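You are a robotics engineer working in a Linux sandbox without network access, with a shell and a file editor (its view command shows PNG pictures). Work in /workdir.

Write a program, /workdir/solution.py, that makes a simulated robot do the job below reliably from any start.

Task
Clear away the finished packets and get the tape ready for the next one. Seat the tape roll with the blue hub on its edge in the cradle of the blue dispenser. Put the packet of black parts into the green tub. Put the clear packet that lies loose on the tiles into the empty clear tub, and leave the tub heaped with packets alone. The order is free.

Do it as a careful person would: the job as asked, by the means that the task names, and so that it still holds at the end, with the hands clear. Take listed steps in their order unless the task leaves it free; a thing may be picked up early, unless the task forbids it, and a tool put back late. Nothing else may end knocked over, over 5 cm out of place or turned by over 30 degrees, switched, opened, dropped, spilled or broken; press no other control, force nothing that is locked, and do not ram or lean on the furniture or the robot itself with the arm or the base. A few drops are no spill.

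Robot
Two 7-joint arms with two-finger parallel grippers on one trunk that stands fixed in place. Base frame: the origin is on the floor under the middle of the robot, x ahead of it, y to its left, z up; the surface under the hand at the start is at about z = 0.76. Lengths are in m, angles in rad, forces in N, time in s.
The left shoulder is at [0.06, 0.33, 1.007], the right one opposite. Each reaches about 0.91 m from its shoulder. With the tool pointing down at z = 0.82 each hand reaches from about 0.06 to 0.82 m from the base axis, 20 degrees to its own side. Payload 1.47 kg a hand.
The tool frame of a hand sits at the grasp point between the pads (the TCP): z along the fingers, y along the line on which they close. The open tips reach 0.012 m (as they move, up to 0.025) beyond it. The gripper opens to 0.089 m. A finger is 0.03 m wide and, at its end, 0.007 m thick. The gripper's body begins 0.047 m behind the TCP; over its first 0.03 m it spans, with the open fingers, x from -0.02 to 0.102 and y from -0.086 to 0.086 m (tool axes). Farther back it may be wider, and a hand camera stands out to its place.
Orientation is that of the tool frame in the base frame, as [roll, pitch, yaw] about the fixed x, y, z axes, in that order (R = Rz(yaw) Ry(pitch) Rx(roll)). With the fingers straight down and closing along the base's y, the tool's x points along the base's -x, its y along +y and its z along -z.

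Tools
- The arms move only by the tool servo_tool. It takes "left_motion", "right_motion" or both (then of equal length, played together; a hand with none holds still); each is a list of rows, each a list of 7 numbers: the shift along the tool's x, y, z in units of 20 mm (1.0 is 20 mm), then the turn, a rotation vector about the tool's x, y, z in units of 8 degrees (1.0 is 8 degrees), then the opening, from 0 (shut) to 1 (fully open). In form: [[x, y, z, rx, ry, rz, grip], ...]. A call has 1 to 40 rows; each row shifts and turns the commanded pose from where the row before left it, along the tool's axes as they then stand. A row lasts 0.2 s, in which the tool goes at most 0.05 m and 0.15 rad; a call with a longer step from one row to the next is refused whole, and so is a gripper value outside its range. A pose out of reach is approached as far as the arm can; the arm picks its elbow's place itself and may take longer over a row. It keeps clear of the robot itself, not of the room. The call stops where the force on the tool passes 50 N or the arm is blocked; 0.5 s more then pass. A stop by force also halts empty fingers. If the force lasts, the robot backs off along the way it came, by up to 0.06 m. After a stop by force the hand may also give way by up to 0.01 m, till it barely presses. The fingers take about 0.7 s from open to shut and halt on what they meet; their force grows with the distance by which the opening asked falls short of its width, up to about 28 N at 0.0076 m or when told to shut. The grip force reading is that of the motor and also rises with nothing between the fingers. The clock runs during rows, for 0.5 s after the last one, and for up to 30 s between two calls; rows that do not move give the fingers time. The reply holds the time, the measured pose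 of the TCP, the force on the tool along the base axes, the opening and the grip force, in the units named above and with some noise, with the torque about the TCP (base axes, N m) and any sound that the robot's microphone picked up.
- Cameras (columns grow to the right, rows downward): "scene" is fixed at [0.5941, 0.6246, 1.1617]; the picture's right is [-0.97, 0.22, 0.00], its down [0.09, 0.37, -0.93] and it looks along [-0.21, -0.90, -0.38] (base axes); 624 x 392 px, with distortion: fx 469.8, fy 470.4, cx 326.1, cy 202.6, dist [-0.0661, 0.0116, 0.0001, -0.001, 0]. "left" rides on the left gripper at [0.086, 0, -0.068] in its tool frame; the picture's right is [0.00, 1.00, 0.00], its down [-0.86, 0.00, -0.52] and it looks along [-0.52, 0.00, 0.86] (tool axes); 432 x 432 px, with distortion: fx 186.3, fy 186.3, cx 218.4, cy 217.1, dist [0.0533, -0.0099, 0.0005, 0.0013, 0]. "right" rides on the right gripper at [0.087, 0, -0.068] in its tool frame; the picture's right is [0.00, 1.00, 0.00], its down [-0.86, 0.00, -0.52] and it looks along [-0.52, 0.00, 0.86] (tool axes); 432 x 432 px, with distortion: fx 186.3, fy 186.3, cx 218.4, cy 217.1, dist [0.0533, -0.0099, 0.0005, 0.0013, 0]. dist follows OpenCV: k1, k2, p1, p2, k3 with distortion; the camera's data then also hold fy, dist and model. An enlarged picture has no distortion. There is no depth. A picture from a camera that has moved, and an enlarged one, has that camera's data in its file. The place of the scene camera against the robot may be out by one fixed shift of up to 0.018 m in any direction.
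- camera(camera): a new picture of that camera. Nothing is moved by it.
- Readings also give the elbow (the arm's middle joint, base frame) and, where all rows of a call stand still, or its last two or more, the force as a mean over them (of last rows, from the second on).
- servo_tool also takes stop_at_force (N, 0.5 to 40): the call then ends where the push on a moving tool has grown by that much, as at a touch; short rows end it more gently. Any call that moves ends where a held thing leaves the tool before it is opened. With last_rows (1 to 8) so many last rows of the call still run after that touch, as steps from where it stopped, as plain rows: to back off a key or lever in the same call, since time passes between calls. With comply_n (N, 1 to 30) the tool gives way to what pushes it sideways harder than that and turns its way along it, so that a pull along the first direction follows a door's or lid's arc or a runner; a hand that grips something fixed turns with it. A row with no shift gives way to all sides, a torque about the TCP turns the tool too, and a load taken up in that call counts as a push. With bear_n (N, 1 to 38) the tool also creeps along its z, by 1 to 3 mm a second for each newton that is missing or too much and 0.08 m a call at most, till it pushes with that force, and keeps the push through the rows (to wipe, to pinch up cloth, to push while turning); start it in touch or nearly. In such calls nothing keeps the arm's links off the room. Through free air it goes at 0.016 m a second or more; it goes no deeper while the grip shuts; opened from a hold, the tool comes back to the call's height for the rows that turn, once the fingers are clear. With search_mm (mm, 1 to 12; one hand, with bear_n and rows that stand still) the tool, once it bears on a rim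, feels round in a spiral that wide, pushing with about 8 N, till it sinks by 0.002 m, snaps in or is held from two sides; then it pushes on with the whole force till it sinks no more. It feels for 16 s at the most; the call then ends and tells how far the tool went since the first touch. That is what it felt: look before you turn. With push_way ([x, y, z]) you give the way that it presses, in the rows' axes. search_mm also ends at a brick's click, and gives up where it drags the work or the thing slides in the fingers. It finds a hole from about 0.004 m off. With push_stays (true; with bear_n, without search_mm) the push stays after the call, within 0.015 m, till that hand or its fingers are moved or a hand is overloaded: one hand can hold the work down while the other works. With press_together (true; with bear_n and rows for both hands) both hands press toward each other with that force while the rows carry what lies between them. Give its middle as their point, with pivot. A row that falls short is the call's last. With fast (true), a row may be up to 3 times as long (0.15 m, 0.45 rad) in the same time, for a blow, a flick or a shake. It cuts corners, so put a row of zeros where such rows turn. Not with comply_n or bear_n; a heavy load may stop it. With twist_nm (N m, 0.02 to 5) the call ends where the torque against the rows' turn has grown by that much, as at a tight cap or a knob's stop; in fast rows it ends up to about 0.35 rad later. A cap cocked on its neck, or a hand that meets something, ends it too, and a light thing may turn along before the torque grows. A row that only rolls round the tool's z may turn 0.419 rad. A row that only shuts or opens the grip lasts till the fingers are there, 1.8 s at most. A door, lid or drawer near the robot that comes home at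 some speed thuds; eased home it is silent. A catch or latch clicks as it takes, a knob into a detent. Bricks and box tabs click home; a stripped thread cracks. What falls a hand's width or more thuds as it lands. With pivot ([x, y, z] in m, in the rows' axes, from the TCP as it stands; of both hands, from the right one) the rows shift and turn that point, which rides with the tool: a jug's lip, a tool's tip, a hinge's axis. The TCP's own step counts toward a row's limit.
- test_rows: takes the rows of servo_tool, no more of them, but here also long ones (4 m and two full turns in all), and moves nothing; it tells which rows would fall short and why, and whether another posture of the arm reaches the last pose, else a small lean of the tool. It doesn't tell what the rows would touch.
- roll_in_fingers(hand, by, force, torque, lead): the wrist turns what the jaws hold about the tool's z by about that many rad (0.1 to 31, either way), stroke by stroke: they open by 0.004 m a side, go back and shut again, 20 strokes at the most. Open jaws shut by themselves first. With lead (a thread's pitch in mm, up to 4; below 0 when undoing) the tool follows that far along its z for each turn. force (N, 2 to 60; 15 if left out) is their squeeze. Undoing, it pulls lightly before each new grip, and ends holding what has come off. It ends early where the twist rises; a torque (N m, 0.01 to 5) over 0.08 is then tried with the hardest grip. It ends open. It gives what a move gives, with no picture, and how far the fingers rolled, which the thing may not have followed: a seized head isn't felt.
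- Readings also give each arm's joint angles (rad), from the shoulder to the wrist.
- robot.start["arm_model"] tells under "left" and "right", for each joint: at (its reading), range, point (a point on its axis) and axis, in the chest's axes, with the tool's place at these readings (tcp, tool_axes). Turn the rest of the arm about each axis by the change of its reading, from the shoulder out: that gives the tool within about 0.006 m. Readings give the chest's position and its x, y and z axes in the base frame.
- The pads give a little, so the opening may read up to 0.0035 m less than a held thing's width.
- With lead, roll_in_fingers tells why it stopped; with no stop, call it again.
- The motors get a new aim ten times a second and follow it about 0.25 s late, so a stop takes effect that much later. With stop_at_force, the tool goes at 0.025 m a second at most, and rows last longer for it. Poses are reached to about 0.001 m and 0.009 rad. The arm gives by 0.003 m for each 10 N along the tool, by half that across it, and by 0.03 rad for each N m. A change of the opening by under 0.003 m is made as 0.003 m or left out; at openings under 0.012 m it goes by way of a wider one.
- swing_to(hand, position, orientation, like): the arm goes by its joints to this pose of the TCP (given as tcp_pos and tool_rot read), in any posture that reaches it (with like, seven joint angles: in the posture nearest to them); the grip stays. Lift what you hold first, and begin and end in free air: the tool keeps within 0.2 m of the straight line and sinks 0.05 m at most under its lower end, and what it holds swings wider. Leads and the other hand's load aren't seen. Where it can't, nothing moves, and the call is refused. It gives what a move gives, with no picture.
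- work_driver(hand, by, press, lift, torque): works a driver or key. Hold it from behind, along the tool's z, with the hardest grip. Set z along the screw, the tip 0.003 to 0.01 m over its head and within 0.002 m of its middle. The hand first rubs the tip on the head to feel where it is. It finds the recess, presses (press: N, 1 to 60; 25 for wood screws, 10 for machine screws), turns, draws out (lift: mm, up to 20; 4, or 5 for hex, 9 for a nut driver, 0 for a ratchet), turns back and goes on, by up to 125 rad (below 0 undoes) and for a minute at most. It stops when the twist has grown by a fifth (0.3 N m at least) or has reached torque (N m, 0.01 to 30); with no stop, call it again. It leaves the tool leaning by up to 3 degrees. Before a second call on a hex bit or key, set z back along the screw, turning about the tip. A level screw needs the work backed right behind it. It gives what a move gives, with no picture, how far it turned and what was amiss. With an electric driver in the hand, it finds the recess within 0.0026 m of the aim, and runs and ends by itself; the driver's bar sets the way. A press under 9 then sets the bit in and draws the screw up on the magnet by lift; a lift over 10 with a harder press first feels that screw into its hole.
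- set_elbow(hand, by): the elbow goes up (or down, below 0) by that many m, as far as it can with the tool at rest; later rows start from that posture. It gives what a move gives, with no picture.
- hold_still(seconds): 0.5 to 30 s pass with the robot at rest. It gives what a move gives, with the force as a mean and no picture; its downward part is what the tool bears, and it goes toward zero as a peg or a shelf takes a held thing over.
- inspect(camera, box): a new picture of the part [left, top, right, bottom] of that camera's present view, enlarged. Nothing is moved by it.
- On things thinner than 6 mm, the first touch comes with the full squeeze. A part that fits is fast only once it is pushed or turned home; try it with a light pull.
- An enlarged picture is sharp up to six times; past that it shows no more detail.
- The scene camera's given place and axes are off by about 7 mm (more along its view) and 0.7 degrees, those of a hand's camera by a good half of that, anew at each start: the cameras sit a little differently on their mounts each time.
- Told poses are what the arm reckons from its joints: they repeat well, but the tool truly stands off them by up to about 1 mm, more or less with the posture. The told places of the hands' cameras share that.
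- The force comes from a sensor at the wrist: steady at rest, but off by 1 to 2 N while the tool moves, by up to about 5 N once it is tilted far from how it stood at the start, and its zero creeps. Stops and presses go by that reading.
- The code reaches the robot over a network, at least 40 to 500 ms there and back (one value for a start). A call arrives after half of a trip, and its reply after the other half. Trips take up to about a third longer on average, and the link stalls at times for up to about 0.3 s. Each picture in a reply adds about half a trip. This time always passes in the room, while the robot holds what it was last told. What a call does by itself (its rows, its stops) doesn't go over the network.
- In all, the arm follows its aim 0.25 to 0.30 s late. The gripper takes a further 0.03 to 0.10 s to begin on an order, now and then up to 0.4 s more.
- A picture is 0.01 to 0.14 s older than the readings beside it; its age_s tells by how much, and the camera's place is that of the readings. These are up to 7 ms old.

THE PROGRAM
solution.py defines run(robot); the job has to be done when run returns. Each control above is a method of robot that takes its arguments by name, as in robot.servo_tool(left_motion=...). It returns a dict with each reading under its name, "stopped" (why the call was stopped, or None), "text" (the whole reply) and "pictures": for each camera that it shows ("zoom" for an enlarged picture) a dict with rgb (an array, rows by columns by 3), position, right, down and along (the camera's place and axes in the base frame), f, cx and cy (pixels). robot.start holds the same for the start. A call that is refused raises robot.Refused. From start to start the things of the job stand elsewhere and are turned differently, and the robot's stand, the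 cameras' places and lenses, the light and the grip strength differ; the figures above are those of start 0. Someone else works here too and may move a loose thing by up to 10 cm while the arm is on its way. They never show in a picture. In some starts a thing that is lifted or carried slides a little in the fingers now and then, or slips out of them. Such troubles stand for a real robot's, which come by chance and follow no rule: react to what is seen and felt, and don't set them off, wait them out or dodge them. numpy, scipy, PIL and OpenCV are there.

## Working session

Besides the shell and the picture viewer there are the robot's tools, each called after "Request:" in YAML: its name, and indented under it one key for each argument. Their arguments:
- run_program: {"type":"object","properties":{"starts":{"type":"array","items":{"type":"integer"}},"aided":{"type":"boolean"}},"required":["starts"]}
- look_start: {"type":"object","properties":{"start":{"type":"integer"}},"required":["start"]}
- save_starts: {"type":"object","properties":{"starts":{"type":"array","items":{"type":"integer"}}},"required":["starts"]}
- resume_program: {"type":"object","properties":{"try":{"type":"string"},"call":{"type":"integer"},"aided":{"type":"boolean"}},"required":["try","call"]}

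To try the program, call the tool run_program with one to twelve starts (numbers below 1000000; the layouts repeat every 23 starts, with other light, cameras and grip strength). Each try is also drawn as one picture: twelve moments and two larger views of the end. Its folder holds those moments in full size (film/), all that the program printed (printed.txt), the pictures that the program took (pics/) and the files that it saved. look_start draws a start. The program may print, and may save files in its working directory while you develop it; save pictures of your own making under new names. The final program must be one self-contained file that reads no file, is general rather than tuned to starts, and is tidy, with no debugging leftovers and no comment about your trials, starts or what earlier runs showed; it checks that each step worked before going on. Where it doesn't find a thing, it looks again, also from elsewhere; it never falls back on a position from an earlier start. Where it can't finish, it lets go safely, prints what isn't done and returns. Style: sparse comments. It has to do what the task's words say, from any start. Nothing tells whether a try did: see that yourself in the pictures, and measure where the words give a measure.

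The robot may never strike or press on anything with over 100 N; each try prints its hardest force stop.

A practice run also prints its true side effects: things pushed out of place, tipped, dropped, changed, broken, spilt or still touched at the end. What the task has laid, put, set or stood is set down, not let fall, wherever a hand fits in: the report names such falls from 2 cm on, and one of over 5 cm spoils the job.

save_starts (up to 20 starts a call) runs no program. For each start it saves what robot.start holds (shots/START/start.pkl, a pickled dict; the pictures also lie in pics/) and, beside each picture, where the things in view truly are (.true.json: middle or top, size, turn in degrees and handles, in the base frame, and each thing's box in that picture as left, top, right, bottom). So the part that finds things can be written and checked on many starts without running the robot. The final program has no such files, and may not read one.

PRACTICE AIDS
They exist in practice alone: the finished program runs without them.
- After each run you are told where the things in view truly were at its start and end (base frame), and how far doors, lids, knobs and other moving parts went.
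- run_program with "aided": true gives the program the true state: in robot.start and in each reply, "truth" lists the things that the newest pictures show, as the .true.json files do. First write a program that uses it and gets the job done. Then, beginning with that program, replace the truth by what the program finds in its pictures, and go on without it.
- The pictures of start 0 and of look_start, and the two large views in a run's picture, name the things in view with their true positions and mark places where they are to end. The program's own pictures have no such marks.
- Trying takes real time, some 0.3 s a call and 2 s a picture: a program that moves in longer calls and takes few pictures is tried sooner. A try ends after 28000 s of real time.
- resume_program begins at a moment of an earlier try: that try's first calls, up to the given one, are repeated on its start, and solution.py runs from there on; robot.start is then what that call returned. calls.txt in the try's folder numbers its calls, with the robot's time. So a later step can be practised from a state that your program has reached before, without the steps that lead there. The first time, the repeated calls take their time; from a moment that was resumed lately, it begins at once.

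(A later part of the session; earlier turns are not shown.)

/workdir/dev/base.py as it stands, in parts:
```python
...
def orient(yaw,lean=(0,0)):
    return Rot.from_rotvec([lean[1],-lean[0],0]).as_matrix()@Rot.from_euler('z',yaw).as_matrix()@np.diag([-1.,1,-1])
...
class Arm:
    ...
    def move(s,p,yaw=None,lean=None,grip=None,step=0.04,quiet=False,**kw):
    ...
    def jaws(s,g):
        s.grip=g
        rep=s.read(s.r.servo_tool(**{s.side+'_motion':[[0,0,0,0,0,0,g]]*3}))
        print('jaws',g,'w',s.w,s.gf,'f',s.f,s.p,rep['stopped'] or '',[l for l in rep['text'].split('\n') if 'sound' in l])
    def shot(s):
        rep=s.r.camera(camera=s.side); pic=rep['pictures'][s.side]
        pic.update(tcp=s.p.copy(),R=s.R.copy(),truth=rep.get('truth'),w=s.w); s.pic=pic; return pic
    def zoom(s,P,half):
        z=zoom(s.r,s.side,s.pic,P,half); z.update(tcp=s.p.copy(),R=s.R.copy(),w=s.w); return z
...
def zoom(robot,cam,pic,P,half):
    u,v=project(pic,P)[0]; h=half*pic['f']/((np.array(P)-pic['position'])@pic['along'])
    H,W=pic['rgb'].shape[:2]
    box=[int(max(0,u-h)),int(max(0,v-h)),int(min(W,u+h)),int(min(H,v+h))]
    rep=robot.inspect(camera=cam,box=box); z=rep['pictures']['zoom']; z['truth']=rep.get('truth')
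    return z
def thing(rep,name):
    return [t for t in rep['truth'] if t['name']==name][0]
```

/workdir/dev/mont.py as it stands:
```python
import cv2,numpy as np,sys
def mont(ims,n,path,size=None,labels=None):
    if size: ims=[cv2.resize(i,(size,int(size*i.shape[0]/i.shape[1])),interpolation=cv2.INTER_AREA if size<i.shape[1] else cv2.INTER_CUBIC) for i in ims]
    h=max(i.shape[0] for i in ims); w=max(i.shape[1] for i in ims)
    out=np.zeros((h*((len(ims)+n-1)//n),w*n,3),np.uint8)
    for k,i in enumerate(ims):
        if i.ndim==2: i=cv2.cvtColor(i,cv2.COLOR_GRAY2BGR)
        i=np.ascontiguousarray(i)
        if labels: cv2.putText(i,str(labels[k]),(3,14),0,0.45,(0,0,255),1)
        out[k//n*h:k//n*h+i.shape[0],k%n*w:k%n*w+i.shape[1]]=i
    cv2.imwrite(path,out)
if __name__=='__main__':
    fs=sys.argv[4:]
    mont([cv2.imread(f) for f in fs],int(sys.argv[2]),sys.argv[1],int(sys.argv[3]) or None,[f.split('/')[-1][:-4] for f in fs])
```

View /tmp/a.png

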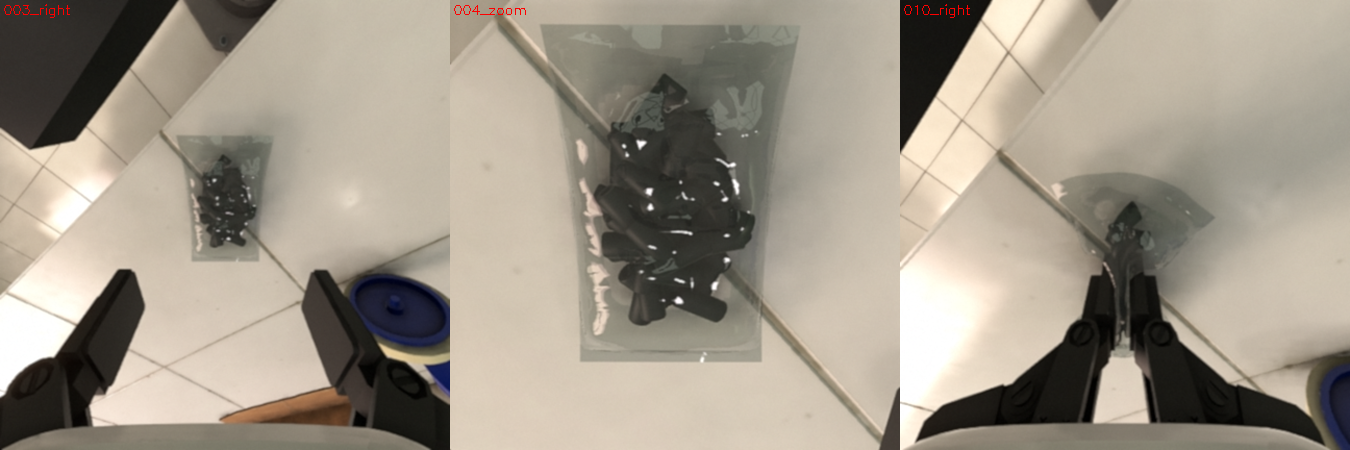

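Request:
run_program:
  starts: [2]
  aided: true

```text
start 2: the program ran to its end; ended at 74 s after 63 calls; force stops 0; side effects: none; picture: runs/006_start2/film.png
truly, at the start (base frame, m): tape roll middle [0.509, -0.278, 0.806], turned -109.0 degrees; tape dispenser cradle top [0.68, -0.17, 0.772], turned -90.0 degrees; sleeve packet middle [0.317, -0.351, 0.774], turned 50.0 degrees; green tub middle [0.326, 0.14, 0.787], turned -154.0 degrees; clear tab packet middle [0.497, -0.035, 0.769], turned -62.0 degrees; clear five-packet tub middle [0.581, 0.129, 0.775], turned 102.0 degrees; tape strip middle [0.68, -0.252, 0.836], turned -90.0 degrees; blue tape dispenser middle [0.68, -0.202, 0.798], turned -90.0 degrees
truly, at the end (base frame, m): tape roll middle [0.586, -0.304, 0.781], turned -118.0 degrees; tape dispenser cradle top [0.679, -0.17, 0.772], turned -90.0 degrees; sleeve packet middle [0.325, 0.142, 0.779]; green tub middle [0.326, 0.14, 0.787], turned -154.0 degrees; clear tab packet middle [0.584, 0.125, 0.773]; clear five-packet tub middle [0.581, 0.129, 0.775], turned 102.0 degrees; tape strip middle [0.68, -0.252, 0.836], turned -90.0 degrees; blue tape dispenser middle [0.679, -0.201, 0.798], turned -90.0 degrees; half-packed bag middle [0.924, -0.217, 0.912], its own corners [[0.981, -0.268, 0.911], [0.985, -0.169, 0.914], [0.87, -0.165, 0.911], [0.867, -0.265, 0.912]], 100% lying open; white work box middle [0.968, -0.234, 0.835], turned -94.0 degrees; small plastic bag middle [0.907, 0.019, 0.761], its own corners [[0.947, 0.077, 0.762], [0.886, 0.087, 0.761], [0.867, -0.037, 0.76], [0.929, -0.046, 0.76]], 100% lying open; brown tab packet middle [0.737, 0.165, 0.795], turned -83.0 degrees; brown tab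 packet middle [0.756, 0.172, 0.782], turned -87.0 degrees; brown tab packet middle [0.745, 0.173, 0.77], turned 91.0 degrees; clear eight-packet tub middle [0.798, 0.174, 0.775], turned -89.0 degrees; brown tab packet middle [0.801, 0.174, 0.77], turned -89.0 degrees
truly, parts that move: carton flap turns from 0 (shut) to 80 (open) degrees: -0.1 at the start, -0.1 to -0.1 on the way, -0.1 at the end
07, 0.764], [0.49, 0.027, 0.764], [0.446, -0.001, 0.763], [0.491, -0.083, 0.762]], 0.788]]
r [ 0.497 -0.035  0.9  ] err [-0.3 -0.1 -0.8] rot 0.001 f [-0.2  0.5 -0.9] w 0.0041 13.8 q4,7 1.906 -1.777 t 36.1  []
[[[0.498, -0.036, 0.88], [[0.55, -0.072, 0.873], [0.489, 0.026, 0.877], [0.45, 0.002, 0.866], [0.49, -0.082, 0.874]], 0.899]]
r [0.581 0.129 0.9  ] err [ 0.9 -0.5 -0.5] rot 0.005 f [-0.2 -0.5 -0.6] w 0.0041 13.8 q4,7 0.829 -2.787 t 39.3  []
[[[0.583, 0.129, 0.879], [[0.627, 0.111, 0.872], [0.627, 0.172, 0.874], [0.52, 0.133, 0.873], [0.536, 0.091, 0.867]], 0.898]]
r [0.581 0.129 0.78 ] err [-0.2  1.1 13.3] rot 0.001 f [-0.1  0.1  1.1] w 0.0041 14.1 q4,7 1.004 -2.826 t 43.9 stopped in row 7 (right hand): the force on the tool changed by as much as was asked; the commanded pose now lies on the row's line, as far along as the tool got []
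[[[0.582, 0.13, 0.774], [[0.626, 0.111, 0.768], [0.629, 0.172, 0.769], [0.519, 0.137, 0.766], [0.537, 0.089, 0.767]], 0.79]]
jaws 0.27078651685393257 w 0.0239 0.0 f [-0.1  0.2  0.1] [0.5811 0.1286 0.7914]  []
[[[0.584, 0.126, 0.773], [[0.638, 0.106, 0.773], [0.633, 0.173, 0.769], [0.517, 0.14, 0.768], [0.53, 0.082, 0.768]], 0.79]]
r [ 0.5057 -0.2875  0.853 ] err [-0.6  0.2  0.1] rot 0.002 f [-0.2 -0.3 -0.1] w 0.0713 0.0 q4,7 2.279 -1.398 t 54.9  []
jaws 0 w 0.0252 21.7 f [-0.4 -0.4  0.1] [ 0.5052 -0.2873  0.8534]  []
[[[0.508, -0.278, 0.806], [0.092, 0.042, 0.092], -109.0, 2, [0.759, 0.853]]]
r [ 0.5052 -0.2873  0.9434] err [0.4 0.  0. ] rot 0.001 f [-0.3 -0.3 -0.2] w 0.0 17.7 q4,7 2.164 -0.991 t 59.0 stopped in row 3 (right hand): the held thing left the tool; the commanded pose is now the measured one []
[[[0.594, -0.312, 0.788], [0.092, 0.042, 0.092], -110.0, 115, [0.747, 0.83]]]
r [ 0.68  -0.176  0.94 ] err [-0.1  0.   0.9] rot 0.002 f [-0.1  0.  -0.2] w 0.0 17.4 q4,7 1.237 -1.62 t 62.4  []
r [ 0.68  -0.176  0.885] err [ 0.1 -0.6 -0.7] rot 0.0 f [ 0.1 -0.1  0.2] w 0.0 17.5 q4,7 1.34 -1.642 t 64.2  []
[[[0.586, -0.304, 0.781], [0.092, 0.042, 0.092], -118.0, 92, [0.748, 0.814]]]
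r [ 0.68  -0.176  0.85 ] err [0.1 0.1 0. ] rot 0.0 f [0.1 0.  0.1] w 0.0 17.6 q4,7 1.375 -1.667 t 69.5  []
[[[0.586, -0.304, 0.781], [0.092, 0.042, 0.092], -118.0, 92, [0.748, 0.814]]]
jaws 0.45 w 0.04 0.0 f [-0.3  0.1 -0.1] [ 0.6804 -0.1758  0.8506]  []
r [ 0.68  -0.176  0.95 ] err [-0.3  0.1  0. ] rot 0.001 f [-0.2 -0.1  0.1] w 0.04 0.1 q4,7 1.216 -1.616 t 73.3  []
[[[0.586, -0.304, 0.781], [0.092, 0.042, 0.092], -118.0, 92, [0.748, 0.814]]]
```

```bash
cd /workdir; head -14 runs/006_start2/printed.txt | cut -c1-220; ls runs/006_start2/pics/*.png | xargs -n1 basename | tr '\n' ' '; python3 dev/mont.py /tmp/a.png 4 400 $(ls runs/006_start2/pics/*.png | tail -n +7 | head -24 | tail -20)
```

```text
r [ 0.317  -0.351   0.7865] err [ 0.7 -0.1 -0.4] rot 0.001 f [ 0.2  0.2 -0.1] w 0.0888 0.0 q4,7 2.922 -1.883 t 8.0  []
jaws 0 w 0.0069 12.9 f [ 0.5 -0.5  4.1] [ 0.3181 -0.3508  0.7871]  []
[[[0.318, -0.351, 0.773], [[0.38, -0.358, 0.765], [0.308, -0.292, 0.769], [0.257, -0.344, 0.768], [0.33, -0.41, 0.769]], 0.797]]
r [ 0.317 -0.351  0.9  ] err [-1.1 -0.1 -1.9] rot 0.001 f [-0.3 -0.1 -0.8] w 0.0069 12.5 q4,7 2.8 -1.943 t 13.1  []
[[[0.316, -0.352, 0.884], [[0.376, -0.36, 0.872], [0.303, -0.294, 0.88], [0.256, -0.347, 0.882], [0.325, -0.41, 0.881]], 0.91]]
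r [0.326 0.14  0.9  ] err [1.  0.1 1.8] rot 0.011 f [-0.2 -0.1 -0.4] w 0.0069 12.6 q4,7 1.848 -2.737 t 16.9  []
[[[0.328, 0.14, 0.888], [[0.385, 0.126, 0.884], [0.358, 0.193, 0.876], [0.269, 0.152, 0.885], [0.299, 0.087, 0.886]], 0.913]]
r [0.326 0.14  0.78 ] err [ 0.3 -0.1 12. ] rot 0.002 f [-0.8 -0.2  1.6] w 0.0069 13.0 q4,7 1.941 -2.826 t 20.9 stopped in row 7 (right hand): the force on the tool changed by as much as was asked; the commanded pose now 
[[[0.327, 0.139, 0.778], [[0.385, 0.126, 0.774], [0.357, 0.193, 0.769], [0.268, 0.15, 0.775], [0.3, 0.087, 0.775]], 0.803]]
jaws 0.302247191011236 w 0.0267 0.0 f [-0.2 -0.2  0.5] [0.3264 0.1398 0.7914]  []
[[[0.325, 0.142, 0.779], [[0.392, 0.132, 0.773], [0.36, 0.201, 0.774], [0.257, 0.15, 0.778], [0.292, 0.083, 0.774]], 0.802]]
r [ 0.497  -0.035   0.7865] err [-0.1 -0.1  0.3] rot 0.0 f [-0.1 -0.1  0.1] w 0.0888 0.0 q4,7 1.976 -1.904 t 31.4  []
jaws 0 w 0.0041 13.5 f [-0.8  0.1  1.3] [ 0.497  -0.0348  0.7873]  []
[[[0.498, -0.036, 0.77], [[0.551, -0.07, 0.764], [0.49, 0.027, 0.764], [0.446, -0.001, 0.763], [0.491, -0.083, 0.762]], 0.788]]
000_left.png 000_right.png 000_scene.png 003_right.png 004_zoom.png 010_right.png 011_zoom.png 013_right.png 016_right.png 019_right.png 023_right.png 024_zoom.png 027_right.png 028_zoom.png 033_right.png 034_zoom.png 036_right.png 039_right.png 042_right.png 046_right.png 047_zoom.png 050_right.png 051_zoom.png 053_right.png 054_zoom.png 056_right.png 059_right.png 060_zoom.png 064_right.png 065_zoom.png 066_zoom.png 069_right.png 070_zoom.png 073_right.png 074_zoom.png 075_zoom.png 
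```

View /tmp/a.png

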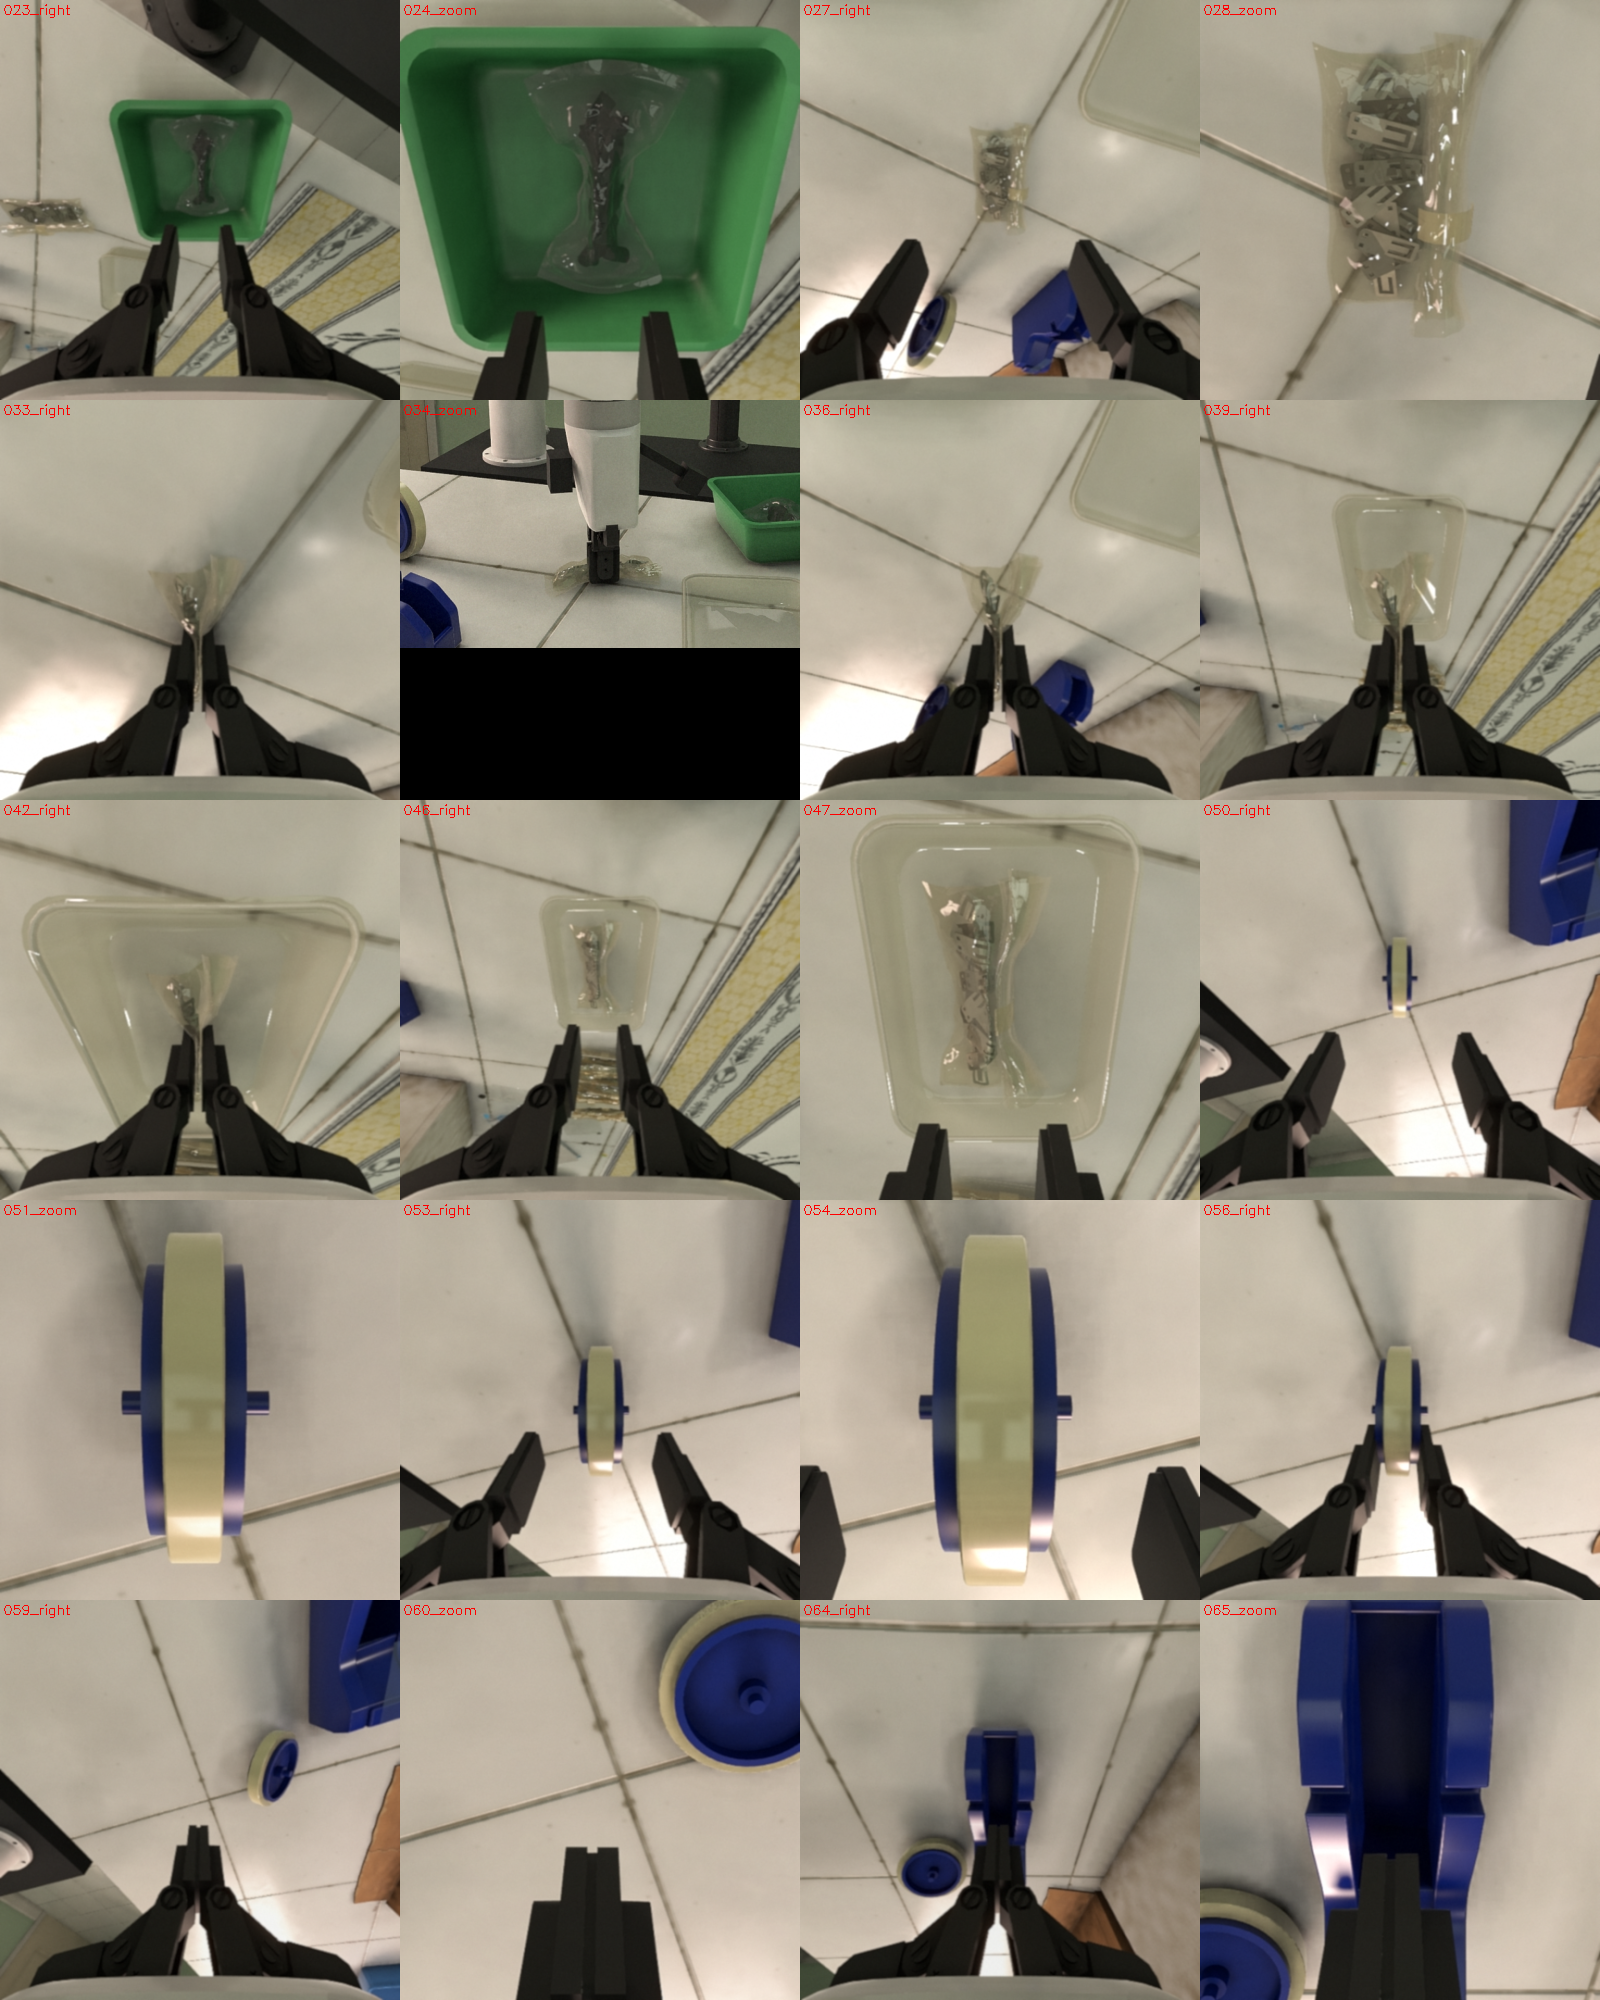

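```bash
cd /workdir; cat dev/base.py > solution.py; cat >> solution.py <<'EOF'

def near(y,ref,per=np.pi): return y+per*np.round((ref-y)/per)
def run(robot):
    a=Arm(robot,'right'); l=Arm(robot,'left'); S=robot.start; sc=S['pictures']['scene']
    l.move([0.3,0.45,1.08],quiet=True)
    def tell(name):
        t=a.shot()['truth']; print([[v for k,v in x.items() if k not in('name','box','size','foot_top_z')] for x in t if x['name']==name])
    t=thing(S,'tape roll'); c=np.array(t['centre']); yaw=near(np.radians(t['yaw']),-1.6)
    a.move(c+[0,0,0.13],yaw,grip=0.8,quiet=True)
    t=thing(a.shot(),'tape roll'); c=np.array(t['centre']); yaw=near(np.radians(t['yaw']),yaw)
    X=orient(yaw)[:,0]
    a.move(c+[0,0,0.13],yaw,grip=0.8,quiet=True)
    a.move(c+[0,0,0.043]-0.008*X,quiet=True); a.jaws(0); tell('tape roll')
    a.move(a.p+[0,0,0.09],step=0.015); tell('tape roll')
    if a.w<0.01: return
    a.zoom(a.p-[0,0,0.043]+0.01*X,0.06)
    d=np.array(thing(S,'tape dispenser cradle')['top']); X=orient(-np.pi/2)[:,0]
    g=np.array([d[0],d[1]+0.003,0])-0.008*X
    a.move(g+[0,0,0.93],-np.pi/2,step=0.025); a.move(g+[0,0,0.88],(-np.pi/2),(0,0)); tell('tape roll'); a.zoom(a.p-[0,0,0.05]+0.01*X,0.06); zoom(robot,'scene',sc,d+[0,0,0.05],0.06)
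    a.move(g+[0,0,0.85],stop_at_force=3,step=0.002); tell('tape roll'); zoom(robot,'scene',sc,d+[0,0,0.05],0.06)
    a.jaws(0.45); a.move(g+[0,0,0.93],quiet=True); tell('tape roll'); a.zoom(d+[0,0,0.05],0.06); zoom(robot,'scene',sc,d+[0,0,0.05],0.06)
EOF
```

```text
(no output)
```

Request:
run_program:
  starts: [2,4,9,11]
  aided: true

```text
start 2: the program ran to its end; ended at 13 s after 9 calls; force stops 0; side effects: none; picture: runs/007_start2/film.png
truly, at the start (base frame, m): tape roll middle [0.509, -0.278, 0.806], turned -109.0 degrees; tape dispenser cradle top [0.68, -0.17, 0.772], turned -90.0 degrees; sleeve packet middle [0.317, -0.351, 0.774], turned 50.0 degrees; green tub middle [0.326, 0.14, 0.787], turned -154.0 degrees; clear tab packet middle [0.497, -0.035, 0.769], turned -62.0 degrees; clear five-packet tub middle [0.581, 0.129, 0.775], turned 102.0 degrees; tape strip middle [0.68, -0.252, 0.836], turned -90.0 degrees; blue tape dispenser middle [0.68, -0.202, 0.798], turned -90.0 degrees
truly, at the end (base frame, m): tape roll middle [0.412, -0.246, 0.781], turned -112.0 degrees; tape dispenser cradle top [0.68, -0.17, 0.772], turned -90.0 degrees; sleeve packet middle [0.317, -0.351, 0.774], turned 50.0 degrees; green tub middle [0.326, 0.14, 0.787], turned -154.0 degrees; clear tab packet middle [0.497, -0.035, 0.769], turned -62.0 degrees; clear five-packet tub middle [0.581, 0.129, 0.775], turned 102.0 degrees; tape strip middle [0.68, -0.252, 0.836], turned -90.0 degrees; blue tape dispenser middle [0.68, -0.202, 0.798], turned -90.0 degrees; half-packed bag middle [0.924, -0.217, 0.912], its own corners [[0.981, -0.268, 0.911], [0.985, -0.169, 0.914], [0.87, -0.165, 0.911], [0.867, -0.265, 0.912]], 100%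 lying open; carton flap middle [0.788, -0.559, 0.762], turned to -0.1 degrees (shut 0.0, open 80.0)
truly, parts that move: carton flap turns from 0 (shut) to 80 (open) degrees: -0.1 at the start, -0.1 to -0.1 on the way, -0.1 at the end
jaws 0 w 0.0252 22.2 f [0.  0.  0.1] [ 0.5063 -0.2858  0.848 ]  []
[[[0.509, -0.278, 0.806], -109.0, 1]]
r [ 0.5063 -0.2858  0.938 ] err [-0.1  0.4  0.4] rot 0.001 f [-0.1 -0.1 -0.1] w 0.0 17.5 q4,7 2.169 -1.093 t 12.9 stopped in row 6 (right hand): the held thing left the tool; the commanded pose is now the measured one []
[[[0.418, -0.246, 0.782], -112.0, 81]]

start 4: the program ran to its end; ended at 26 s after 23 calls; force stops 0; side effects: none; picture: runs/007_start4/film.png
truly, at the start (base frame, m): tape roll middle [0.59, -0.203, 0.806], turned 58.0 degrees; tape dispenser cradle top [0.68, -0.17, 0.772], turned -90.0 degrees; sleeve packet middle [0.38, -0.289, 0.774], turned -40.0 degrees; green tub middle [0.377, -0.003, 0.787], turned -98.0 degrees; clear tab packet middle [0.56, -0.053, 0.769], turned 166.0 degrees; clear five-packet tub middle [0.567, 0.128, 0.775], turned -169.0 degrees; tape strip middle [0.68, -0.252, 0.836], turned -90.0 degrees; blue tape dispenser middle [0.68, -0.202, 0.798], turned -90.0 degrees
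truly, at the end (base frame, m): tape roll middle [0.681, -0.169, 0.818], turned 90.0 degrees; tape dispenser cradle top [0.68, -0.17, 0.772], turned -90.0 degrees; sleeve packet middle [0.38, -0.289, 0.774], turned -40.0 degrees; green tub middle [0.377, -0.003, 0.787], turned -98.0 degrees; clear tab packet middle [0.56, -0.053, 0.769], turned 166.0 degrees; clear five-packet tub middle [0.567, 0.128, 0.775], turned -169.0 degrees; tape strip middle [0.68, -0.252, 0.836], turned -90.0 degrees; blue tape dispenser middle [0.68, -0.202, 0.798], turned -90.0 degrees; half-packed bag middle [0.924, -0.217, 0.912], its own corners [[0.981, -0.268, 0.911], [0.985, -0.169, 0.914], [0.87, -0.165, 0.911], [0.867, -0.265, 0.912]], 100% lying open; white work box middle [0.968, -0.234, 0.835], turned -94.0 degrees; small plastic bag middle [0.907, 0.019, 0.761], its own corners [[0.947, 0.077, 0.762], [0.886, 0.087, 0.761], [0.867, -0.037, 0.76], [0.929, -0.046, 0.76]], 100% lying open; brown tab packet middle [0.737, 0.165, 0.795], turned -83.0 degrees; brown tab packet middle [0.756, 0.172, 0.782], turned -87.0 degrees; brown tab packet middle [0.745, 0.173, 0.77], turned 91.0 degrees; clear eight-packet tub middle [0.798, 0.174, 0.775], turned -89.0 degrees; brown tab packet middle [0.801, 0.174, 0.77], turned -89.0 degrees
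truly, parts that move: carton flap turns from 0 (shut) to 80 (open) degrees: -0.1 at the start, -0.1 to -0.1 on the way, -0.1 at the end
jaws 0 w 0.0252 27.6 f [-0.2  0.2  0.3] [ 0.5865 -0.2101  0.8486]  []
[[[0.592, -0.204, 0.806], 58.0, 2]]
r [ 0.5865 -0.2101  0.9386] err [-0.6 -0.2 -0.2] rot 0.001 f [-0.1  0.1 -0.9] w 0.0252 27.8 q4,7 1.787 -1.066 t 14.1  []
[[[0.591, -0.204, 0.896], 58.0, 2]]
r [ 0.68  -0.175  0.93 ] err [0.  0.  0.3] rot 0.003 f [ 0.1  0.3 -0.5] w 0.0252 28.0 q4,7 1.246 -1.587 t 16.4  []
r [ 0.68  -0.175  0.88 ] err [0.7 0.3 0.3] rot 0.002 f [ 0.1 -0.3 -0.1] w 0.0252 27.9 q4,7 1.337 -1.607 t 17.6  []
[[[0.681, -0.168, 0.838], 90.0, 2]]
r [ 0.68  -0.175  0.85 ] err [ 0.1 -0.5 10.8] rot 0.001 f [ 0.4 -1.3  0.2] w 0.0248 27.6 q4,7 1.368 -1.616 t 21.7 stopped in row 12 (right hand): the force on the tool changed by as much as was asked; the commanded pose now lies on the row's line, as far along as the tool got []
[[[0.681, -0.169, 0.818], 90.0, 1]]
jaws 0.45 w 0.04 0.1 f [-0.1  0.   0. ] [ 0.6806 -0.1743  0.8607]  []
[[[0.681, -0.169, 0.818], 90.0, 2]]

start 9: the program ran to its end; ended at 25 s after 23 calls; force stops 0; side effects: none; picture: runs/007_start9/film.png
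truly, at the start (base frame, m): tape roll middle [0.591, -0.445, 0.806], turned -1.0 degrees; tape dispenser cradle top [0.73, -0.22, 0.772], turned -90.0 degrees; sleeve packet middle [0.422, -0.313, 0.774], turned 53.0 degrees; green tub middle [0.422, 0.112, 0.787], turned 84.0 degrees; clear tab packet middle [0.601, -0.105, 0.769], turned -105.0 degrees; clear five-packet tub middle [0.632, 0.111, 0.775], turned 29.0 degrees; tape strip middle [0.73, -0.302, 0.836], turned -90.0 degrees; blue tape dispenser middle [0.73, -0.252, 0.798], turned -90.0 degrees
truly, at the end (base frame, m): tape roll middle [0.73, -0.216, 0.829], turned 90.0 degrees; sleeve packet middle [0.422, -0.313, 0.774], turned 53.0 degrees; green tub middle [0.422, 0.112, 0.787], turned 84.0 degrees; clear tab packet middle [0.601, -0.105, 0.769], turned -105.0 degrees; clear five-packet tub middle [0.632, 0.111, 0.775], turned 29.0 degrees; tape strip middle [0.73, -0.302, 0.836], turned -90.0 degrees; blue tape dispenser middle [0.73, -0.252, 0.798], turned -90.0 degrees; white work box middle [1.018, -0.284, 0.835], turned -94.0 degrees; small plastic bag middle [0.957, -0.031, 0.761], its own corners [[0.997, 0.027, 0.762], [0.936, 0.037, 0.761], [0.917, -0.087, 0.76], [0.979, -0.096, 0.76]], 100% lying open; brown tab packet middle [0.787, 0.115, 0.795], turned -83.0 degrees; brown tab packet middle [0.806, 0.122, 0.782], turned -87.0 degrees; brown tab packet middle [0.795, 0.123, 0.77], turned 91.0 degrees; clear eight-packet tub middle [0.848, 0.124, 0.775], turned -89.0 degrees; brown tab packet middle [0.851, 0.124, 0.77], turned -89.0 degrees; amber tab packet middle [0.889, 0.123, 0.782], turned -83.0 degrees; brown tab packet middle [0.848, 0.147, 0.791], turned -82.0 degrees
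truly, parts that move: carton flap turns from 0 (shut) to 80 (open) degrees: -0.1 at the start, -0.1 to -0.1 on the way, -0.1 at the end
jaws 0 w 0.0248 23.7 f [ 0.  -0.2  0. ] [ 0.5829 -0.4445  0.8482]  []
[[[0.591, -0.445, 0.806], -2.0, 1]]
r [ 0.5829 -0.4445  0.9382] err [0.  0.3 0.3] rot 0.002 f [ 0.   0.1 -0.7] w 0.0248 24.3 q4,7 1.815 0.017 t 14.7  []
[[[0.591, -0.445, 0.896], -2.0, 1]]
r [ 0.73  -0.225  0.93 ] err [-0.2 -0.6 -0.4] rot 0.005 f [ 0.  -0.2 -0.4] w 0.0248 23.5 q4,7 0.902 -1.138 t 18.0  []
r [ 0.73  -0.225  0.88 ] err [0.3 0.2 0.6] rot 0.002 f [-0.1 -0.1 -0.1] w 0.0248 24.0 q4,7 1.018 -1.108 t 19.1  []
[[[0.73, -0.216, 0.838], 90.0, 1]]
r [ 0.73  -0.225  0.85 ] err [ 0.7  0.7 21.1] rot 0.002 f [ 0.  -0.1  0.7] w 0.0248 24.3 q4,7 1.03 -1.105 t 21.8 stopped in row 8 (right hand): the force on the tool changed by as much as was asked; the commanded pose now lies on the row's line, as far along as the tool got []
[[[0.73, -0.216, 0.829], 90.0, 1]]
jaws 0.45 w 0.04 0.0 f [-0.1  0.2  0.1] [ 0.7299 -0.2249  0.8713]  []
[[[0.73, -0.216, 0.829], 90.0, 1]]

start 11: the program ran to its end; ended at 29 s after 23 calls; force stops 0; side effects: none; picture: runs/007_start11/film.png
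truly, at the start (base frame, m): tape roll middle [0.567, -0.263, 0.806], turned -85.0 degrees; tape dispenser cradle top [0.68, -0.17, 0.772], turned -90.0 degrees; sleeve packet middle [0.307, -0.073, 0.774], turned -126.0 degrees; green tub middle [0.366, 0.143, 0.787], turned -75.0 degrees; clear tab packet middle [0.589, -0.051, 0.769], turned -6.0 degrees; clear five-packet tub middle [0.587, 0.133, 0.775], turned -95.0 degrees; brown tab packet middle [0.736, 0.165, 0.795], turned -83.0 degrees; brown tab packet middle [0.745, 0.173, 0.77], turned 91.0 degrees; brown tab packet middle [0.756, 0.173, 0.782], turned -87.0 degrees; tape strip middle [0.68, -0.252, 0.836], turned -90.0 degrees
truly, at the end (base frame, m): tape roll middle [0.68, -0.169, 0.818], turned -90.0 degrees; tape dispenser cradle top [0.68, -0.17, 0.772], turned -90.0 degrees; sleeve packet middle [0.307, -0.073, 0.774], turned -126.0 degrees; green tub middle [0.366, 0.143, 0.787], turned -75.0 degrees; clear tab packet middle [0.589, -0.051, 0.769], turned -6.0 degrees; clear five-packet tub middle [0.587, 0.133, 0.775], turned -95.0 degrees; tape strip middle [0.68, -0.252, 0.836], turned -90.0 degrees; blue tape dispenser middle [0.68, -0.202, 0.798], turned -90.0 degrees; half-packed bag middle [0.924, -0.216, 0.912], its own corners [[0.981, -0.268, 0.911], [0.985, -0.169, 0.914], [0.87, -0.165, 0.911], [0.867, -0.264, 0.912]], 100% lying open; white work box middle [0.968, -0.234, 0.835], turned -94.0 degrees; small plastic bag middle [0.907, 0.019, 0.761], its own corners [[0.947, 0.078, 0.762], [0.886, 0.087, 0.761], [0.867, -0.037, 0.76], [0.929, -0.045, 0.76]], 100% lying open; brown tab packet middle [0.736, 0.165, 0.795], turned -83.0 degrees; brown tab packet middle [0.756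, 0.173, 0.782], turned -87.0 degrees; brown tab packet middle [0.745, 0.173, 0.77], turned 91.0 degrees; clear eight-packet tub middle [0.798, 0.174, 0.775], turned -89.0 degrees; brown tab packet middle [0.801, 0.174, 0.77], turned -89.0 degrees
truly, parts that move: carton flap turns from 0 (shut) to 80 (open) degrees: -0.1 at the start, -0.1 to -0.1 on the way, -0.1 at the end
jaws 0 w 0.0253 23.5 f [0.4 0.1 0.1] [ 0.5681 -0.2705  0.8493]  []
[[[0.567, -0.263, 0.806], -85.0, 1]]
r [ 0.5681 -0.2705  0.9393] err [ 0.3 -0.1  0. ] rot 0.0 f [-0.3 -0.2 -0.7] w 0.0248 23.9 q4,7 1.916 -1.658 t 14.2  []
[[[0.568, -0.263, 0.896], -85.0, 1]]
r [ 0.68  -0.175  0.93 ] err [-0.3  0.3  0. ] rot 0.004 f [ 0.1  0.1 -0.7] w 0.0248 24.0 q4,7 1.267 -1.532 t 17.5  []
r [ 0.68  -0.175  0.88 ] err [ 0.2 -0.5  0.3] rot 0.003 f [-0.2  0.6  0.1] w 0.0248 23.8 q4,7 1.349 -1.562 t 18.8  []
[[[0.68, -0.168, 0.837], -90.0, 1]]
r [ 0.68  -0.175  0.85 ] err [-0.9 -1.7 15.2] rot 0.007 f [ 0.  -1.2 -0.9] w 0.0248 24.3 q4,7 1.372 -1.564 t 23.4 stopped in row 10 (right hand): the force on the tool changed by as much as was asked; the commanded pose now lies on the row's line, as far along as the tool got []
[[[0.679, -0.169, 0.822], -90.0, 1]]
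jaws 0.45 w 0.04 0.1 f [-0.1  0.   0. ] [ 0.6797 -0.1755  0.8654]  []
[[[0.68, -0.169, 0.818], -90.0, 1]]
```

```bash
cd /workdir; cat dev/base.py > solution.py; cat >> solution.py <<'EOF'

def near(y,ref,per=np.pi): return y+per*np.round((ref-y)/per)
def run(robot):
    a=Arm(robot,'right'); S=robot.start; a.grip=0
    sc=robot.camera(camera='scene')['pictures']['scene']
    def tell(name):
        t=a.shot()['truth']; print([[v for k,v in x.items() if k not in('name','box','size','foot_top_z')] for x in t if x['name']==name])
    a.jaws(0.4); robot.hold_still(seconds=2)
    t=thing(a.shot(),'tape roll'); c=np.array(t['centre']); print(t)
    yaw=-1.57; e=np.radians(30); X=orient(yaw)[:,0]; lean=-X[:2]*e; R=orient(yaw,lean)
    off=R@[0.012,0,0.025]
    a.move(c+[0,0,0.08]-off,yaw,lean); a.shot(); a.zoom(c,0.06)
    a.move(c+[0,0,0.028]-off,yaw,lean); a.move(c+[0,0,0.0]-off,yaw,lean,stop_at_force=1.5,step=0.002); print('corner',a.p+off); tell('tape roll'); zoom(robot,'scene',sc,c,0.08)
    a.move(a.p+[0,0,0.001]); a.jaws(0); tell('tape roll'); a.zoom(c,0.06)
    rel=a.R.T@(c-a.p)
    a.move(a.p+[0,0,0.08],step=0.015); tell('tape roll'); a.zoom(a.p+a.R@rel,0.06)
    yaw=-np.pi; X=orient(yaw)[:,0]; lean=X[:2]*(np.pi/2-e); R=orient(yaw,lean)
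    g=np.array([0.5,-0.28,0.806])
    a.move(g+[0,0,0.05]-R@rel,yaw,lean); tell('tape roll'); a.zoom(a.p+a.R@rel,0.06)
    a.move(g+[0,0,0.008]-R@rel,yaw,lean); a.move(g-[0,0,0.01]-R@rel,yaw,lean,stop_at_force=1.0,step=0.002); tell('tape roll'); zoom(robot,'scene',sc,g,0.15)
    a.jaws(0.3); a.move(a.p-0.06*R[:,2]); tell('tape roll')
EOF
```

```text
(no output)
```

Request:
resume_program:
  try: "007_start2"
  call: 9
  aided: true

```text
start 2: the program ran to its end; ended at 44 s after 28 calls; force stops 0; side effects: none; picture: runs/008_start2/film.png
truly, at the start (base frame, m): tape roll middle [0.509, -0.278, 0.806], turned -109.0 degrees; tape dispenser cradle top [0.68, -0.17, 0.772], turned -90.0 degrees; sleeve packet middle [0.317, -0.351, 0.774], turned 50.0 degrees; green tub middle [0.326, 0.14, 0.787], turned -154.0 degrees; clear tab packet middle [0.497, -0.035, 0.769], turned -62.0 degrees; clear five-packet tub middle [0.581, 0.129, 0.775], turned 102.0 degrees; tape strip middle [0.68, -0.252, 0.836], turned -90.0 degrees; blue tape dispenser middle [0.68, -0.202, 0.798], turned -90.0 degrees
truly, at the end (base frame, m): tape roll middle [0.5, -0.291, 0.806], turned 86.0 degrees; tape dispenser cradle top [0.68, -0.17, 0.772], turned -90.0 degrees; sleeve packet middle [0.317, -0.351, 0.774], turned 50.0 degrees; green tub middle [0.326, 0.14, 0.787], turned -154.0 degrees; clear tab packet middle [0.497, -0.035, 0.769], turned -62.0 degrees; clear five-packet tub middle [0.581, 0.129, 0.775], turned 102.0 degrees; tape strip middle [0.68, -0.252, 0.836], turned -90.0 degrees; blue tape dispenser middle [0.68, -0.202, 0.798], turned -90.0 degrees
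truly, parts that move: carton flap turns from 0 (shut) to 80 (open) degrees: -0.1 at the start, -0.1 to -0.1 on the way, -0.1 at the end
jaws 0.4 w 0.036 0.0 f [-0.1 -0.1  0. ] [ 0.5063 -0.2853  0.9382]  []
{'name': 'tape roll', 'centre': [0.409, -0.245, 0.781], 'size': [0.092, 0.042, 0.092], 'yaw': -112.0, 'tilt': 104, 'foot_top_z': [0.749, 0.813]}
r [ 0.409  -0.2429  0.8887] err [-0.4 -0.  -0.1] rot 0.004 f [ 0.1 -0.2  0. ] w 0.036 0.0 q4,7 2.379 -0.74 t 20.2  []
r [ 0.409  -0.2429  0.8367] err [ 0.8 -0.5  0.1] rot 0.005 f [0.  0.2 0. ] w 0.036 0.0 q4,7 2.421 -0.742 t 21.9  []
r [ 0.409  -0.2429  0.8087] err [ 0.5  0.6 13.6] rot 0.004 f [0.2 0.1 0.3] w 0.036 0.5 q4,7 2.431 -0.74 t 24.6 stopped in row 10 (right hand): the force on the tool changed by as much as was asked; the commanded pose now lies on the row's line, as far along as the tool got []
corner [ 0.4095 -0.2444  0.7946]
[[[0.413, -0.246, 0.781], -111.0, 90]]
r [ 0.4095 -0.2423  0.8233] err [-0.3  0.   0. ] rot 0.001 f [-0.1  0.  -0.5] w 0.036 0.0 q4,7 2.431 -0.74 t 26.2  []
jaws 0 w 0.0071 21.9 f [ 0.2 -0.3  1.3] [ 0.4093 -0.2421  0.8237]  []
[[[0.411, -0.246, 0.781], -111.0, 95]]
r [ 0.4093 -0.2421  0.9037] err [-0.5 -0.8 -0.4] rot 0.002 f [-0.2 -0.1 -0.9] w 0.0071 22.2 q4,7 2.351 -0.759 t 30.5  []
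[[[0.41, -0.247, 0.861], -111.0, 94]]
r [ 0.4573 -0.2802  0.8589] err [0.3 0.7 0.2] rot 0.007 f [-0.2  0.2 -1. ] w 0.0071 22.1 q4,7 2.883 2.534 t 36.1  []
[[[0.5, -0.281, 0.856], 85.0, 69]]
r [ 0.4573 -0.2802  0.8169] err [-0.3 -0.4 -0.2] rot 0.004 f [-0.1  0.  -0.6] w 0.0071 21.6 q4,7 2.862 2.848 t 37.9  []
r [ 0.4573 -0.2802  0.7989] err [ 0.4 -0.8 10.6] rot 0.005 f [-0.2 -0.1  0.3] w 0.0071 21.7 q4,7 2.852 2.974 t 39.7 stopped in row 6 (right hand): the force on the tool changed by as much as was asked; the commanded pose now lies on the row's line, as far along as the tool got []
[[[0.5, -0.282, 0.806], 86.0, 70]]
jaws 0.3 w 0.0267 0.1 f [-0.4 -0.1  0. ] [ 0.4573 -0.2801  0.8095]  []
r [ 0.4053 -0.2801  0.8395] err [ 0.1 -0.3  0.5] rot 0.002 f [ 0.  -0.3 -0.1] w 0.0267 0.0 q4,7 3.067 2.435 t 43.3  []
[[[0.5, -0.291, 0.806], 86.0, 59]]
```

```bash
cd /workdir; python3 dev/mont.py /tmp/a.png 3 420 $(ls runs/008_start2/pics/*zoom.png ) $(ls runs/008_start2/pics/*right.png | tail -1)
```

```text
(no output)
```

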